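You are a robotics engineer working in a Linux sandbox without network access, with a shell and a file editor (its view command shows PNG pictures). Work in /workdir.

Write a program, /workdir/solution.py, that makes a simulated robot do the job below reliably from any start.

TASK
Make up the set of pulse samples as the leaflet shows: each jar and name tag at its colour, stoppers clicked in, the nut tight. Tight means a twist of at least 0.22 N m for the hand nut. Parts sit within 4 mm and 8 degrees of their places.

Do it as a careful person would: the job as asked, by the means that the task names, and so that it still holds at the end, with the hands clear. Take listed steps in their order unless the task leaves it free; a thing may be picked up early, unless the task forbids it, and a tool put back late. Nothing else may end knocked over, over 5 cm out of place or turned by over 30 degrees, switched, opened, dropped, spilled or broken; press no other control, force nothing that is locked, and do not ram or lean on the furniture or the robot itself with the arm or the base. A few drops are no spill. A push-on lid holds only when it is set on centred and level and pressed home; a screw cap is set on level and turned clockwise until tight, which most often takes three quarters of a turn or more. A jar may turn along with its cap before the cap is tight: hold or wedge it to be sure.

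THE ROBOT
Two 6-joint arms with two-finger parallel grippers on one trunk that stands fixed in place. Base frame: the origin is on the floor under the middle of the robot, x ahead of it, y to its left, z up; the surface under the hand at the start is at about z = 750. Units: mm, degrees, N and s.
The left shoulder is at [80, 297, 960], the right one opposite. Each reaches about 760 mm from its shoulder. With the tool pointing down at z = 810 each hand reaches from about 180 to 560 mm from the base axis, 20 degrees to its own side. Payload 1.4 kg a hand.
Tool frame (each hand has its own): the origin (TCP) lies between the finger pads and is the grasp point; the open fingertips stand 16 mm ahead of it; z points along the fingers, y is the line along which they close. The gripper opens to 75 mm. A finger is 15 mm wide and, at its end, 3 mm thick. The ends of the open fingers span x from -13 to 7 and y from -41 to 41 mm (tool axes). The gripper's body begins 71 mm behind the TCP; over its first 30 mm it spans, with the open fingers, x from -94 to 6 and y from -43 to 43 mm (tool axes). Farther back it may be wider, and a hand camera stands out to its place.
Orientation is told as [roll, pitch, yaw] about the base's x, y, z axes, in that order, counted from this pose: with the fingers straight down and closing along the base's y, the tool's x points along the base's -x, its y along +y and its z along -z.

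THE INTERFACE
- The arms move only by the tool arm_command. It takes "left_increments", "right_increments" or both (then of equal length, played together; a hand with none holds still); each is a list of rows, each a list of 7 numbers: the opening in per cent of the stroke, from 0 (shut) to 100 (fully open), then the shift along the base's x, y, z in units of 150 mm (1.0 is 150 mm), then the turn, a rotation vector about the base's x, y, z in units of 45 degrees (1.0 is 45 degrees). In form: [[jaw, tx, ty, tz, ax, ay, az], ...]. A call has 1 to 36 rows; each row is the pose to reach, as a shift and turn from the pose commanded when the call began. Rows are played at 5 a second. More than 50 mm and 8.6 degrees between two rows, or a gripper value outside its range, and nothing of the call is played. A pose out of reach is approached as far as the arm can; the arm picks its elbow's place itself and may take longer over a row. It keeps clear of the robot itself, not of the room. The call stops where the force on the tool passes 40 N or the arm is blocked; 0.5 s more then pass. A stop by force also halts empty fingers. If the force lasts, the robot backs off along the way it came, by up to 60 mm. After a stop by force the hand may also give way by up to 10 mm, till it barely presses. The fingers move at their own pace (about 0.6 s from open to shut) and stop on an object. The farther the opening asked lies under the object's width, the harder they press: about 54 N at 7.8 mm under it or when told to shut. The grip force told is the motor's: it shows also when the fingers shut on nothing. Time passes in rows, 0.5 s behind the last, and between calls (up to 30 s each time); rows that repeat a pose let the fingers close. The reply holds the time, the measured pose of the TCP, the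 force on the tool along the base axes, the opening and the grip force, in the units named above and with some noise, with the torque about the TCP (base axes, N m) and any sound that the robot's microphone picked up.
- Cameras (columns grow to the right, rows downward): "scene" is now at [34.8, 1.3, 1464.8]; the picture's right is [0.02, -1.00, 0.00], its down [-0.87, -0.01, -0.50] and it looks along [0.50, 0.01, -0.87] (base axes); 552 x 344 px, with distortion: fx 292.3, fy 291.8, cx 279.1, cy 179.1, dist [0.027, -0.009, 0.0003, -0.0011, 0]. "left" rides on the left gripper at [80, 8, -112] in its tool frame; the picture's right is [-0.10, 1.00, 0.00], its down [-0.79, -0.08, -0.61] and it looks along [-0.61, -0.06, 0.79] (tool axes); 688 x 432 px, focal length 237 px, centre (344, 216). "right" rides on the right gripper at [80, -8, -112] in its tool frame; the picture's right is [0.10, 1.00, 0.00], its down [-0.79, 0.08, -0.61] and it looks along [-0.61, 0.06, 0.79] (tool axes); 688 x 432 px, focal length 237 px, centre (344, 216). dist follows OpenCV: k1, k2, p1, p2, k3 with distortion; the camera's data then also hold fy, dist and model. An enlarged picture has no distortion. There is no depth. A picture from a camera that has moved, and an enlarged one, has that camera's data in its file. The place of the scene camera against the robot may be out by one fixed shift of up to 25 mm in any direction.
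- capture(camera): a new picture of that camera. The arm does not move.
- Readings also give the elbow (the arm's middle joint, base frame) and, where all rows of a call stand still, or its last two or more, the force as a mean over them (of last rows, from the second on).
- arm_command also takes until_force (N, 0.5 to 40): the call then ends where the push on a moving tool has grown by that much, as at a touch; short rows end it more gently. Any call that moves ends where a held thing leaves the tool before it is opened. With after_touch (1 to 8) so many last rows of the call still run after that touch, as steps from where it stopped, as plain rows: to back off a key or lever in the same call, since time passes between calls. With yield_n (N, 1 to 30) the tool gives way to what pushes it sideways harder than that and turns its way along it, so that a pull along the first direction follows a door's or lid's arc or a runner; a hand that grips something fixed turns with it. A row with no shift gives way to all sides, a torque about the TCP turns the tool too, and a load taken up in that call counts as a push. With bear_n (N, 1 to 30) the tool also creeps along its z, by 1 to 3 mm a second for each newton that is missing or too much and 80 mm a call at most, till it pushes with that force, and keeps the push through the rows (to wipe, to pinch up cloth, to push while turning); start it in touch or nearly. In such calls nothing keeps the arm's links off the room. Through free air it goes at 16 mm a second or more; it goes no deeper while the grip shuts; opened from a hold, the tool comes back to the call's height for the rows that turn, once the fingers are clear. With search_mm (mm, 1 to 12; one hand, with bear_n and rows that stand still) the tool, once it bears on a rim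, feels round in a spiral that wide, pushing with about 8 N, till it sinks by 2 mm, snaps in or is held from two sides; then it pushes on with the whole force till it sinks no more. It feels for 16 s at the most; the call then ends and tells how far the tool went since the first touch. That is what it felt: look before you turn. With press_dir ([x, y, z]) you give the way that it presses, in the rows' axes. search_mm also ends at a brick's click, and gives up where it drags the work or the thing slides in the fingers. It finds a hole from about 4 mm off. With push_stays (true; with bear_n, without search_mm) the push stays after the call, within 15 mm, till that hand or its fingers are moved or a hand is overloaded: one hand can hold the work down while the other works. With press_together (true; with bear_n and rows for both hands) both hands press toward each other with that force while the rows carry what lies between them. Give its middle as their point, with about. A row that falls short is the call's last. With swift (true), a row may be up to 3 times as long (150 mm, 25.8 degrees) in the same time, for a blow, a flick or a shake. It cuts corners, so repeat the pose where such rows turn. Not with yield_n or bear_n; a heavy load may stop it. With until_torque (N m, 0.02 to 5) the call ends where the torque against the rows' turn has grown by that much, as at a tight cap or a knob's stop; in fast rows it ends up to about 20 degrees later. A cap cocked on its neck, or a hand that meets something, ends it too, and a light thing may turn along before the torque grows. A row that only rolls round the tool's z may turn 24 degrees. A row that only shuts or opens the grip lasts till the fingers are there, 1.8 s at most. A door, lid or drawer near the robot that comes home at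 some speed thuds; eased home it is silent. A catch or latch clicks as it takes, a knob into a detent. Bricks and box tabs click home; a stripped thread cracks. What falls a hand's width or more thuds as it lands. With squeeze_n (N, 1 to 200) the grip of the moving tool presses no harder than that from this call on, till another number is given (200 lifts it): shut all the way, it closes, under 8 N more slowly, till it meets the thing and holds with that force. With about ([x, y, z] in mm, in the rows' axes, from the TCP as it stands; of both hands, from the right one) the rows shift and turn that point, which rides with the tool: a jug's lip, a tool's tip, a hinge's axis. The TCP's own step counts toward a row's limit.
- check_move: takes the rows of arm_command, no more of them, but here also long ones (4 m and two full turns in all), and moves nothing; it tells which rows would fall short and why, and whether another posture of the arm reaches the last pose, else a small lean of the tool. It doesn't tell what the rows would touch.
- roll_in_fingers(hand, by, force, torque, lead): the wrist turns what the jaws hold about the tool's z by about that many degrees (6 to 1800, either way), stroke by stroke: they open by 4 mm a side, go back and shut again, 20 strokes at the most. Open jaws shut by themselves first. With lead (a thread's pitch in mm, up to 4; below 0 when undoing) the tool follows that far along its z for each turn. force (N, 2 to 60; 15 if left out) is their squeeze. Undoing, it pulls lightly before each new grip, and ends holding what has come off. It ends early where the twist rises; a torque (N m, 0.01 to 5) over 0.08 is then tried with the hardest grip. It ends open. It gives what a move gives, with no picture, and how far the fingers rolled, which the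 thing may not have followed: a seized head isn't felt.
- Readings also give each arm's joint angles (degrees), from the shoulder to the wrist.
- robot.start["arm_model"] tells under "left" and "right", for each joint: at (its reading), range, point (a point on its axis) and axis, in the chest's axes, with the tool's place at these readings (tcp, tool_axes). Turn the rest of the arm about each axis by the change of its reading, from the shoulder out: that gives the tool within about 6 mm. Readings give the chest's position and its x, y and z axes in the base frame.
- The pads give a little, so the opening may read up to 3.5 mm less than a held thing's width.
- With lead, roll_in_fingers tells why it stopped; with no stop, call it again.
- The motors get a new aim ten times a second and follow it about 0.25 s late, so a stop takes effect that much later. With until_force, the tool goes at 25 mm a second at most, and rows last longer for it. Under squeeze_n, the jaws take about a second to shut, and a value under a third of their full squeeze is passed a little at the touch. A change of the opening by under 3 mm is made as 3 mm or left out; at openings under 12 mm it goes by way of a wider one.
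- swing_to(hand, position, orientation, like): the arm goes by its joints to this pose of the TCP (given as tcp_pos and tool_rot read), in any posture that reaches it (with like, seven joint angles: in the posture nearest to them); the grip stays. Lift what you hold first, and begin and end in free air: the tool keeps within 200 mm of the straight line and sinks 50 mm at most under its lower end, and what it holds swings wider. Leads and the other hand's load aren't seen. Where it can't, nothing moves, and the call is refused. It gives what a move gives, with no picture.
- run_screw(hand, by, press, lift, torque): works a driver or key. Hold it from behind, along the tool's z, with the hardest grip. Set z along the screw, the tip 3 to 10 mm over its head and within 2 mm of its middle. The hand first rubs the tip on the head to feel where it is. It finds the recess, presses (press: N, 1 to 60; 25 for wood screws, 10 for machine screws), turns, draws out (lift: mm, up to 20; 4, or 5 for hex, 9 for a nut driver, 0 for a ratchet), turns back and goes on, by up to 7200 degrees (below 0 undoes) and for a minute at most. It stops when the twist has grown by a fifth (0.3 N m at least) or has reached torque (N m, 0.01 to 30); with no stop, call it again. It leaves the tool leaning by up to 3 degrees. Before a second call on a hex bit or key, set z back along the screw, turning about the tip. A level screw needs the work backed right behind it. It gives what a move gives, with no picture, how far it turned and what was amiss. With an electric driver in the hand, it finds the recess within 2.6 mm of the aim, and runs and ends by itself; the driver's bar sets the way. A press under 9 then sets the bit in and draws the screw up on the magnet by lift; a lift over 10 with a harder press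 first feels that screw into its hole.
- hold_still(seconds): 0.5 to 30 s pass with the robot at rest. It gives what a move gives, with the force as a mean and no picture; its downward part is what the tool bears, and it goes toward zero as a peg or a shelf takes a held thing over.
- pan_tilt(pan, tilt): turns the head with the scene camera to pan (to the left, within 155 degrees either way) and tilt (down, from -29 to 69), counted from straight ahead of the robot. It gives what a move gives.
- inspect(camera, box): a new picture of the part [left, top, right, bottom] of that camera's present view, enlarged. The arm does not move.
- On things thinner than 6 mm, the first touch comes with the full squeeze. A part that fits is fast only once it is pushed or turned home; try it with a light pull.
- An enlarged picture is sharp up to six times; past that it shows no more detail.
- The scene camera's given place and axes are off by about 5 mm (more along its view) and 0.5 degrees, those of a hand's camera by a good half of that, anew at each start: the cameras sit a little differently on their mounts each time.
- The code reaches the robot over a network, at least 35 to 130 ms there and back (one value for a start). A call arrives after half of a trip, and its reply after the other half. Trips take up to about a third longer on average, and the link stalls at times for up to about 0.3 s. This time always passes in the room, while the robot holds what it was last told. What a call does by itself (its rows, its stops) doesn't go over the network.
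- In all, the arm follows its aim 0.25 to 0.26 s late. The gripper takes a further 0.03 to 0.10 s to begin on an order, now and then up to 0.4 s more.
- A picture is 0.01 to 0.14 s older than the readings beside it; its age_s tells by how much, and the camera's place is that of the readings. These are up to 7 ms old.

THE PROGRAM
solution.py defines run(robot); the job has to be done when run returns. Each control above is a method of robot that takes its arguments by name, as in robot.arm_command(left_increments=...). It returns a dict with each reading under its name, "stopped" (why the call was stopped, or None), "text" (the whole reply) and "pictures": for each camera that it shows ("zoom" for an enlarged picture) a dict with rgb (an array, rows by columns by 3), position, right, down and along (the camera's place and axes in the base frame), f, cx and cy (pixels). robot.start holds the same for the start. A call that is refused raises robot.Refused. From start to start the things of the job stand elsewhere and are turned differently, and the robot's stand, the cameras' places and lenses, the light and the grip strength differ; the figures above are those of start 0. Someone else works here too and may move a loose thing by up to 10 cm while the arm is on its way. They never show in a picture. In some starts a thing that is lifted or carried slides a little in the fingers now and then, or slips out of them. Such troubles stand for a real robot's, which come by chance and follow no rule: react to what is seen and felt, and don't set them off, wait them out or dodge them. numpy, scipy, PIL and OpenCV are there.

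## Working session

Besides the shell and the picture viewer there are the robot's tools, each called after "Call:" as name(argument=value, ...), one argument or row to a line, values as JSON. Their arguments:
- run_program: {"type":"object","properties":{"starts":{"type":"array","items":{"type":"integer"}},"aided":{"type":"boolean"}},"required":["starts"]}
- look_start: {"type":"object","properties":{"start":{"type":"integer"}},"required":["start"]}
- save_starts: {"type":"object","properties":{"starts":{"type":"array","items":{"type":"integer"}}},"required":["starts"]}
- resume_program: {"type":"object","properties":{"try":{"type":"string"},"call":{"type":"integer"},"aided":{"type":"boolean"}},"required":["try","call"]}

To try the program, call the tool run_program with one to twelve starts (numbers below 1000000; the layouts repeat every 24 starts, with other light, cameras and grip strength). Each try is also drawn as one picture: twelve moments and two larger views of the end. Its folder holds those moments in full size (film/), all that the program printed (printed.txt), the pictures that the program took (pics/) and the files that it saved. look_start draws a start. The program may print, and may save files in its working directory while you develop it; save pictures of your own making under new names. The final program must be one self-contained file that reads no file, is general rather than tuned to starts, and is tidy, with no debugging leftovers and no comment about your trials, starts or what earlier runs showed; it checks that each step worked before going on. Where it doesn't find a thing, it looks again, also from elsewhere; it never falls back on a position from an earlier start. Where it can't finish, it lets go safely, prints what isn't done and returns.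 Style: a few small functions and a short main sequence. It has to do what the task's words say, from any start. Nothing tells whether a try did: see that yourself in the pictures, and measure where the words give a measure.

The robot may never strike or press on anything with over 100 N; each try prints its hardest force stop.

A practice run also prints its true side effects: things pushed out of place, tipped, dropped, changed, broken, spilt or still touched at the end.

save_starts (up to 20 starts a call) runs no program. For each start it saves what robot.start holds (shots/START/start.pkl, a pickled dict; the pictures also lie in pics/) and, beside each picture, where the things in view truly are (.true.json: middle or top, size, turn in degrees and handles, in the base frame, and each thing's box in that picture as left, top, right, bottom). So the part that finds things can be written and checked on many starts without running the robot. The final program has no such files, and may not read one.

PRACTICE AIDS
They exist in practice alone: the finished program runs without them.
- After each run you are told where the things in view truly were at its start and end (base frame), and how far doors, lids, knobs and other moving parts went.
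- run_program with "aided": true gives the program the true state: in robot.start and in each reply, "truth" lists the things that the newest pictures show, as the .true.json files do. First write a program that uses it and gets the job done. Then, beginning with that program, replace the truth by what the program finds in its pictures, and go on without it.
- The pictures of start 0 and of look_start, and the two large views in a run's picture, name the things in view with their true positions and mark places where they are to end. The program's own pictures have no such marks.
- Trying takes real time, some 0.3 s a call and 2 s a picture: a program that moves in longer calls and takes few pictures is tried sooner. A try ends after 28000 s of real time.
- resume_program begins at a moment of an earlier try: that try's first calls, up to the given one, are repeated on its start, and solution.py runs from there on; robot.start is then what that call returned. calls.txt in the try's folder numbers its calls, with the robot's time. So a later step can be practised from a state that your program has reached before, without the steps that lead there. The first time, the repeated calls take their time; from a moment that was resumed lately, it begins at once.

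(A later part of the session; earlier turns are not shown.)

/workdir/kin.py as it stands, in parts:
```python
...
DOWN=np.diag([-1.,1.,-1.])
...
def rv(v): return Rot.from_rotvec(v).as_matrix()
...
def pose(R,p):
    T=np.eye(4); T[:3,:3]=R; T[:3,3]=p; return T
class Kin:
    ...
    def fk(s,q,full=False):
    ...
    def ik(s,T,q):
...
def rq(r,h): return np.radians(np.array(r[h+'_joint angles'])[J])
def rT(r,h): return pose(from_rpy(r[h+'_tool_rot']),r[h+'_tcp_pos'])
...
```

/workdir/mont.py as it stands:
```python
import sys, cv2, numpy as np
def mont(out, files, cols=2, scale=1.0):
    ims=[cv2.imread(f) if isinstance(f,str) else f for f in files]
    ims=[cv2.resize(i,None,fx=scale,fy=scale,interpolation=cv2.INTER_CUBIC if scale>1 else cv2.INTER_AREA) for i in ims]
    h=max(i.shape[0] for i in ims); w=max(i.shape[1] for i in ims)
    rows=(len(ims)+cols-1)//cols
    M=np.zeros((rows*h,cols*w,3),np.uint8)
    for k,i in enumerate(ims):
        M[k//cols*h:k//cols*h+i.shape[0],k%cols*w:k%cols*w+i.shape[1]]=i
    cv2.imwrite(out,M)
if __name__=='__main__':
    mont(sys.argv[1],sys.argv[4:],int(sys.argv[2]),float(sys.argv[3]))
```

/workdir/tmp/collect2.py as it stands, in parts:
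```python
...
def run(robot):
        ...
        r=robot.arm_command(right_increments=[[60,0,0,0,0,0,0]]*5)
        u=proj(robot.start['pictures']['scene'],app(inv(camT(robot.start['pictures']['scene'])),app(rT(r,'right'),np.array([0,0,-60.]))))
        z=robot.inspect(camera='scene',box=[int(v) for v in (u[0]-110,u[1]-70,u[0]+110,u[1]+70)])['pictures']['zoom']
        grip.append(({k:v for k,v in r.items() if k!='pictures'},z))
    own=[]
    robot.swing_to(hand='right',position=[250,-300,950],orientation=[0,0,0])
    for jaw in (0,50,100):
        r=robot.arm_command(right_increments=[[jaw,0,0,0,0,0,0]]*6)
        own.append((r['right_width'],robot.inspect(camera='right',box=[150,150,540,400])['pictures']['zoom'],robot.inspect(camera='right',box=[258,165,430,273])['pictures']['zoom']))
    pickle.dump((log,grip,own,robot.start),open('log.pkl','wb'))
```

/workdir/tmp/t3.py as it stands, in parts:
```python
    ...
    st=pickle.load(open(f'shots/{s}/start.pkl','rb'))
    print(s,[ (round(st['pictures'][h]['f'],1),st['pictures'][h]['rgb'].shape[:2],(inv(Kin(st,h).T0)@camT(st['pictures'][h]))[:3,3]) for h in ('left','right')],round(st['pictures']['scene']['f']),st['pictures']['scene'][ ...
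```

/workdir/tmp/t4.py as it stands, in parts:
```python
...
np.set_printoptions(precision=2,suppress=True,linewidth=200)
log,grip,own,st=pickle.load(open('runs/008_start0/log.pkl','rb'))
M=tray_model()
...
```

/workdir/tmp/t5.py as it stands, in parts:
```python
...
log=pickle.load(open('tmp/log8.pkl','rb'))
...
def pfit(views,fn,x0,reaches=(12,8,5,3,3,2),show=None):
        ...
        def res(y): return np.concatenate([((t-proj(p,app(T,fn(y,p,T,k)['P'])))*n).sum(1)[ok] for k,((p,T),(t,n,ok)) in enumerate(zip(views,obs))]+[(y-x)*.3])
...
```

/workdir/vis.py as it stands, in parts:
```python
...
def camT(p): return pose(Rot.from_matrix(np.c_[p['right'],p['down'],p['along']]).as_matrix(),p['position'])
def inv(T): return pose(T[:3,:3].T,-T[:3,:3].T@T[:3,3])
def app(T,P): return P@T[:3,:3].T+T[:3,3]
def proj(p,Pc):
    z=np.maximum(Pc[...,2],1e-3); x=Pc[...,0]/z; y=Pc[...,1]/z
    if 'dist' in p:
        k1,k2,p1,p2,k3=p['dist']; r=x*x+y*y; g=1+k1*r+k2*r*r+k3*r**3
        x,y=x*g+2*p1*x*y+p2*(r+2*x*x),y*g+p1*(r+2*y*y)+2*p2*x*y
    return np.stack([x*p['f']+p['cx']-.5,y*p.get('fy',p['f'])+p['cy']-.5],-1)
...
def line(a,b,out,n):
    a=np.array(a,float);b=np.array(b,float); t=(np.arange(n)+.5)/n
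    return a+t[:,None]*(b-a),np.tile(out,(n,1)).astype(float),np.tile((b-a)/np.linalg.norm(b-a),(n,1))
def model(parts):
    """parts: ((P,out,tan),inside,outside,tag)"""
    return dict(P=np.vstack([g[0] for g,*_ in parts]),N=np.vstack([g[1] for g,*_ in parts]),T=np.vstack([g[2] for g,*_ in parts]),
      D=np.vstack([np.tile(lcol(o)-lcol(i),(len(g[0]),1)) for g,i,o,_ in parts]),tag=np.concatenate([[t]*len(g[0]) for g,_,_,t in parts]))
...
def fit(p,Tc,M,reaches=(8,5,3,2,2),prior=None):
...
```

View /workdir/tmp/a.png

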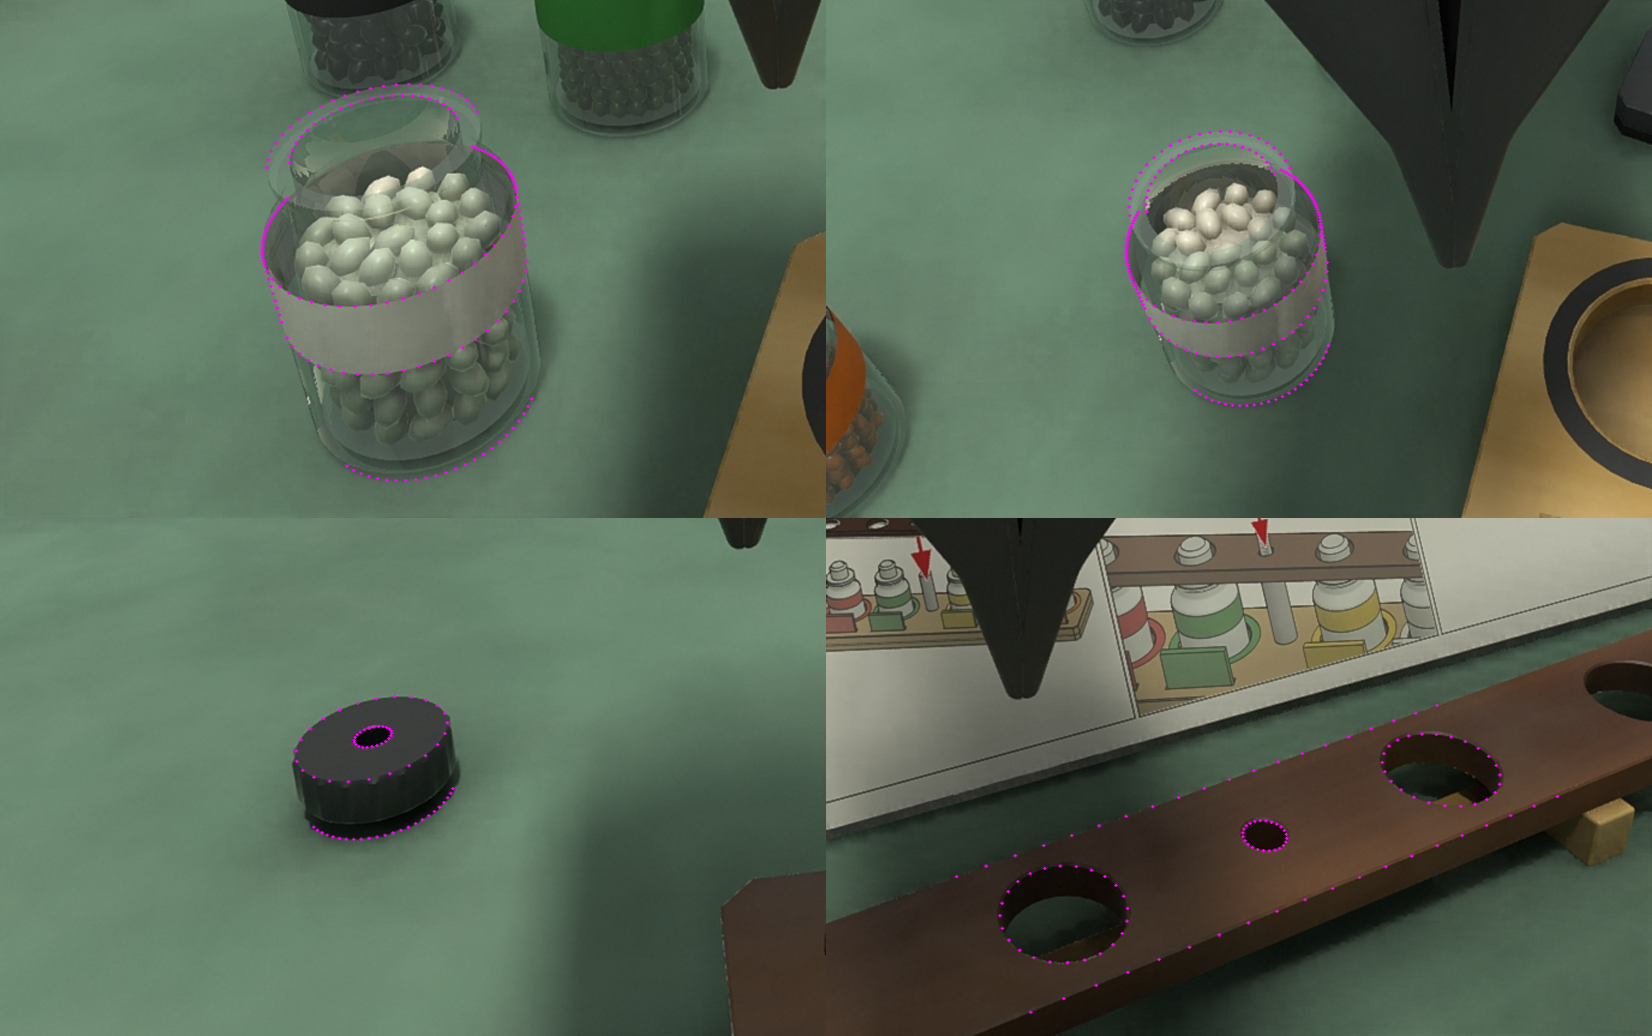

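```bash
cd /workdir
cat > tmp/t8.py <<'EOF'
import sys; sys.path.insert(0,'tmp')
from t5 import *
_,grip,own,st=pickle.load(open('runs/008_start0/log.pkl','rb'))
K=Kin(st,'right'); X=inv(K.T0)@camT(st['pictures']['right'])
off=np.radians([0,.72,-.27,-2.84,.54,-3.22])
def plane(p,T,o,u,v,ur,vr,s=4):
    V,U=np.meshgrid(np.arange(*vr,1/s),np.arange(*ur,1/s),indexing='ij')
    uv=proj(p,app(T,o+U[...,None]*u+V[...,None]*v)).astype(np.float32)
    im=cv2.remap(p['rgb'][:,:,::-1].copy(),uv[...,0],uv[...,1],cv2.INTER_CUBIC); im=(255*(im/255)**.6).astype(np.uint8)
    for z in range(vr[0],vr[1],10): cv2.line(im,(0,int((z-vr[0])*s)),(8,int((z-vr[0])*s)),(0,0,255)); cv2.putText(im,str(z),(10,int((z-vr[0])*s)+4),0,.35,(0,0,255))
    for x in range(ur[0],ur[1],20): cv2.line(im,(int((x-ur[0])*s),0),(int((x-ur[0])*s),10),(0,0,255)); cv2.putText(im,str(x),(int((x-ur[0])*s)-8,22),0,.35,(0,0,255))
    return im
e=np.eye(3)
r,z=grip[1]; T=inv(camT(z))@K.fk(rq(r,'right')+off); print(r['right_width'],inv(T)[:3,3])
a=plane(z,T,np.array([0,22.5*np.sign(inv(T)[1,3]),0]),e[0],e[2],(-100,120),(-150,40))
# front face of the fingers seen by the own camera
p=own[2][1]; b=plane(p,inv(X),np.array([6,0,0.]),e[1],e[2],(-80,80),(-100,30),5)
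mont('tmp/a.png',[a,b],2,1)
EOF
python3 tmp/t8.py 2>/dev/null
```

```text
45.3 [ 275.28  476.98 -169.43]
```

View /workdir/tmp/a.png

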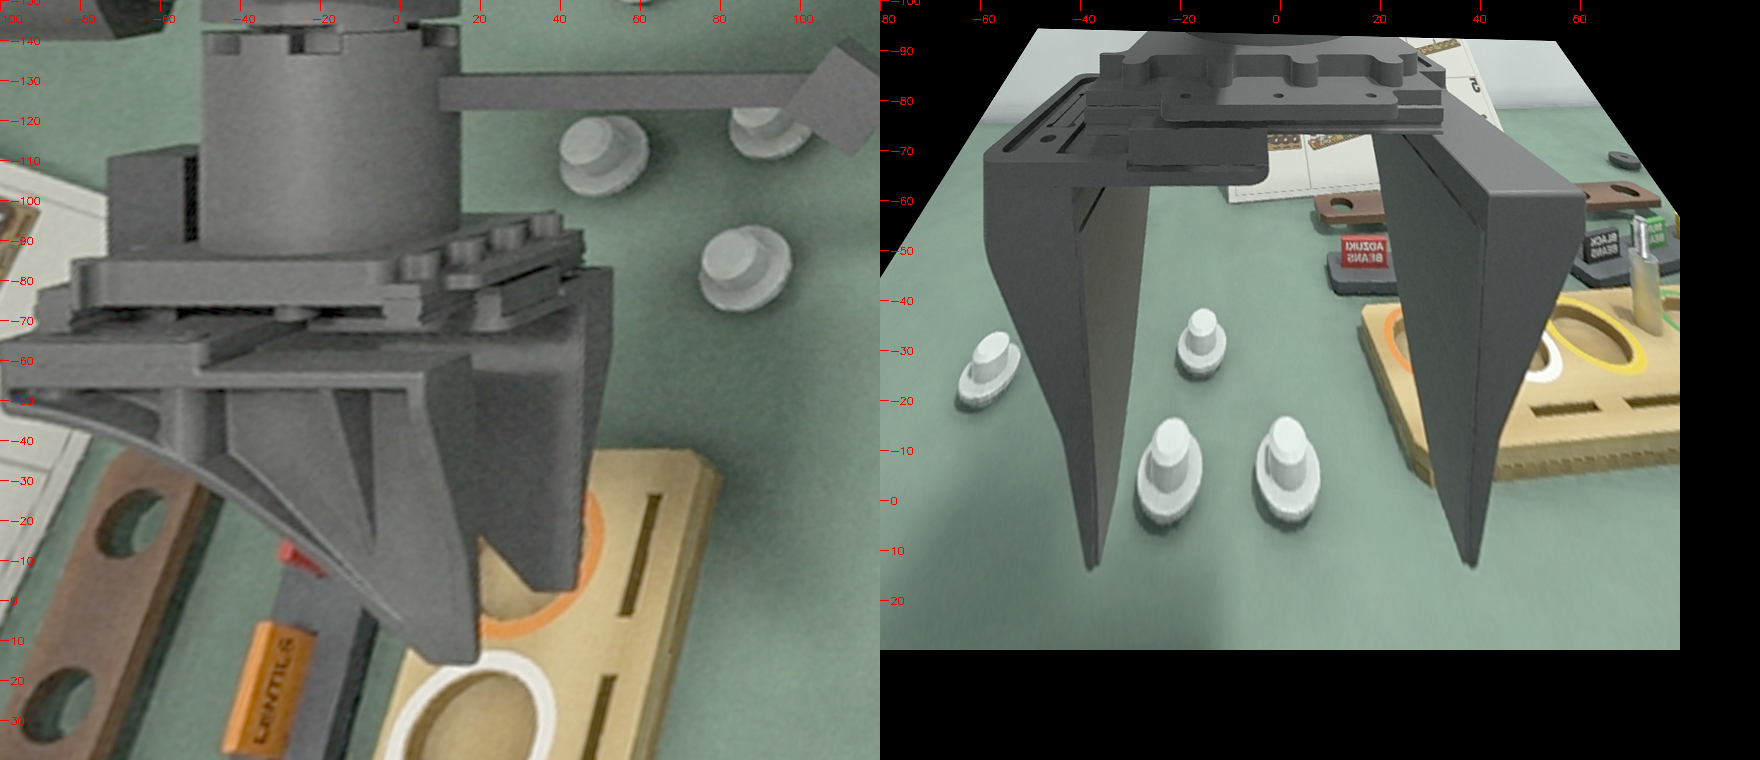

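```bash
cd /workdir
cat > tmp/t9.py <<'EOF'
import sys,pickle,json; sys.path.insert(0,'.')
from vis import *
np.set_printoptions(precision=2,suppress=True,linewidth=200)
st=pickle.load(open('shots/0/start.pkl','rb')); K={h:Kin(st,h) for h in ('left','right')}
L=pickle.load(open('runs/005_start0/log.pkl','rb'))
for hh in ('left','right'):
    A=[];B=[]
    for h,tag,C,r in L:
        if h!=hh: continue
        q,_=K[h].ik(rT(r,h),rq(r,h)); qc,_=K[h].ik(C,q); Jm=K[h].fk(q,True)[1]
        A.append(qc-q); B.append(Jm[:3].T@r[h+'_force']/1000+Jm[3:].T@r[h+'_wrist_torque'])
    A=np.array(A);B=np.array(B)
    print(hh,'kp',np.array([np.polyfit(A[:,j],B[:,j],1) for j in range(6)]).T,[round(np.corrcoef(A[:,j],B[:,j])[0,1],2) for j in range(6)])
def ok(h,T):
    q,e=K[h].ik(T,np.radians([20,40,60,60,90,np.clip(0,-100,100)]))
    return e<.01 and q[2]>np.radians(28) and abs(q[5])<np.radians(112) and q[3]<np.radians(84),np.degrees(q)
for x,y in ((621,18),(654,24),(652,6),(645,-9),(650,64),(606,-8)):
    h='left' if y>0 else 'right'; sg=1 if y>0 else -1
    for cam in (1,-1):
        best=None
        for th in range(0,50,2):
            for ph in range(-10,45,5):
                T=pose(rv([0,-np.radians(th),0])@rv([-sg*np.radians(ph),0,0])@rv([0,0,-cam*sg*np.pi/2])@DOWN,[x-5,y,780])
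                o,q=ok(h,T)
                if o: best=(th,ph,q); break
            if best: break
        print(x,y,'cam own side' if cam>0 else 'cam far',best)
for h,p in (('right',(411,226,795)),('right',(411,146,795)),('left',(411,-140,795)),('left',(555,-34,790)),('right',(560,72,790)),('right',(559,-45,790))):
    for th in range(0,70,2):
        o,q=ok(h,pose(rv([0,-np.radians(th),0])@DOWN,p))
        if o: break
    print('tag',h,p,th,q)
EOF
python3 tmp/t9.py
```

```text
left kp [[-31.88  21.24 -93.27  48.5    9.87  -9.65]
 [ -0.06   0.19  -0.19   0.37   0.05  -0.03]] [np.float64(-0.8), np.float64(0.86), np.float64(-0.96), np.float64(0.7), np.float64(0.75), np.float64(-0.91)]
right kp [[ -30.23   23.2  -112.28   43.16    5.5    -8.03]
 [   0.01    0.06   -0.45    0.27   -0.02   -0.01]] [np.float64(-0.85), np.float64(0.91), np.float64(-0.95), np.float64(0.74), np.float64(0.69), np.float64(-0.86)]
621 18 cam own side (12, 40, array([ 21.74,  77.83,  29.96,  44.94,  57.46, -64.53]))
621 18 cam far (10, 35, array([ 15.66,  83.15,  28.05,  48.9 ,  59.09, 108.07]))
654 24 cam own side (22, 35, array([ 22.28,  78.68,  29.74,  38.14,  65.53, -67.26]))
654 24 cam far (22, 20, array([ 18.33,  80.59,  29.16,  43.36,  77.66, 107.39]))
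652 6 cam own side (22, 40, array([ 22.66,  78.61,  31.51,  34.06,  61.16, -65.91]))
652 6 cam far (22, 30, array([ 17.69,  82.56,  29.62,  37.95,  67.81, 107.73]))
645 -9 cam own side (20, 40, array([ 22.47,  77.75,  32.5 ,  35.64,  60.4 , -65.62]))
645 -9 cam far (20, 25, array([ 18.7 ,  81.26,  29.32,  42.69,  72.48, 108.4 ]))
650 64 cam own side (18, 35, array([ 18.26,  76.72,  32.05,  42.88,  62.28, -70.3 ]))
650 64 cam far (18, 20, array([ 14.27,  79.51,  30.02,  48.21,  74.94, 104.07]))
606 -8 cam own side (10, 40, array([ 23.07,  75.14,  35.03,  43.46,  57.36, -62.75]))
606 -8 cam far (6, 35, array([ 16.89,  82.48,  28.89,  51.67,  58.4 , 109.81]))
tag right (411, 226, 795) 60 [ 66.48  80.8   28.69  35.84 142.56  48.94]
tag right (411, 146, 795) 28 [ 55.05  71.65  34.36  57.04 112.63  51.62]
tag left (411, -140, 795) 26 [ 54.17  71.48  34.32  58.27 110.83  51.24]
tag left (555, -34, 790) 32 [ 36.94  72.13  36.29  45.04 108.58  32.54]
tag right (560, 72, 790) 40 [ 41.08  75.15  33.05  39.48 114.98  33.72]
tag right (559, -45, 790) 20 [27.82 72.56 32.9  56.7  99.18 26.36]
```

```bash
cd /workdir; cat > tmp/t10.py <<'EOF'
import sys; sys.path.insert(0,'tmp')
from t5 import *
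from scipy.ndimage import gaussian_filter1d
_,grip,own,st=pickle.load(open('runs/008_start0/log.pkl','rb'))
def X0(h):
    s=1 if h=='left' else -1
    return pose(Rot.from_matrix(np.c_[[-.1*s,1,0],[-.79,-.08*s,-.61],[-.61,-.06*s,.79]]).as_matrix(),[80,8*s,-112])
def fing(g,w):
    parts=[]
    for s in (1,-1):
        pts=[(g[0],g[1],g[2]),(g[3],g[4],g[5]),(g[6],g[7],g[8])]
        P=[np.array([x,s*(w/2+t),z]) for x,t,z in pts]
        parts+=[(line(P[0]*.93+P[1]*.07,P[1]*.93+P[0]*.07,(0,s,0),14),(35,35,35),'mat',''),(line(P[1]*.95+P[2]*.05,P[2]*.8+P[1]*.2,(0,s,0),14),(35,35,35),'mat','')]
        parts+=[(line((g[0],s*(w/2+.7),g[2]),(g[0],s*(w/2+1.5),g[2]),(0,0,1),4),(35,35,35),'mat','')]
        if w>30: parts+=[(line((g[9],s*(w/2+g[11]),12),(g[10],s*(w/2+g[12]),-15),(0,-s,0),14),(35,35,35),'mat','')]
    return model(parts)
Xr=inv(Kin(st,'right').T0)@camT(st['pictures']['right']); print(Xr,X0('right')); print([o[0] for o in own])
V=[(own[0][2],0),(own[1][1],1),(own[2][1],2),(own[0][1],0)]
def fn(x,p,T,k):
    M=fing(x,own[V[k][1]][0]); M['P']=M['P']+[0,x[13],0]; return M
x,ims=pfit([(p,inv(Xr)) for p,_ in V],fn,[6,2,13.5,6,7,-12,6,21.5,-48,-9,-45,0,0,-1],(8,5,3,3,2,2)); print(x)
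mont('tmp/a.png',[ims[0],ims[2]],2,1)
g=x.copy(); out={}
for h in ('left','right'):
  R=[]
  for s in range(24):
    S=pickle.load(open(f'shots/{s}/start.pkl','rb')); p=S['pictures'][h]; Xs=inv(Kin(S,h).T0)@camT(p); Xs[:3,3]=X0(h)[:3,3]
    M=fing(g,S[h+'_width']); T,res=fit(p,inv(Xs),M,(10,7,5,3,2,2),prior=np.r_[.001,.001,.001,1e8,1e8,1e8])
    R.append(np.r_[inv(T)[:3,3]-Xs[:3,3],(res['w']>.3).sum()])
  R=np.array(R); print(h,np.median(R,0),R.std(0)); print(R[:6].T)
EOF
python3 tmp/t10.py 2>/dev/null
```

```text
[[   0.1    -0.79   -0.61   80.5 ]
 [   1.      0.08    0.06   -7.72]
 [  -0.     -0.61    0.79 -112.46]
 [   0.      0.      0.      1.  ]] [[   0.1    -0.79   -0.61   80.  ]
 [   1.      0.08    0.06   -8.  ]
 [   0.     -0.61    0.79 -112.  ]
 [   0.      0.      0.      1.  ]]
[0.0, 38.0, 75.0]
[  6.24   1.62  13.21   6.28   6.29 -13.09   6.12  20.44 -46.71  -7.46 -34.7   -0.75   0.7    0.11]
left [-1.9  -1.03  2.15 74.  ] [2.41 1.7  2.94 6.75]
[[-3.19 -2.78 -2.76 -1.77 -3.27 -0.11]
 [-2.25  3.42 -0.58  0.83 -1.53 -0.66]
 [-0.59  1.85  4.61  5.04  4.01 -1.7 ]
 [81.   62.   62.   75.   74.   73.  ]]
right [-1.85  1.14  1.54 82.  ] [2.68 1.78 3.12 6.63]
[[ 0.58 -3.39 -4.75  1.47 -1.46 -3.91]
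 [ 0.13  2.83  2.79  1.13  1.97  1.2 ]
 [-0.82  1.01  6.56  1.54  2.3   6.93]
 [82.   87.   78.   85.   77.   84.  ]]
```

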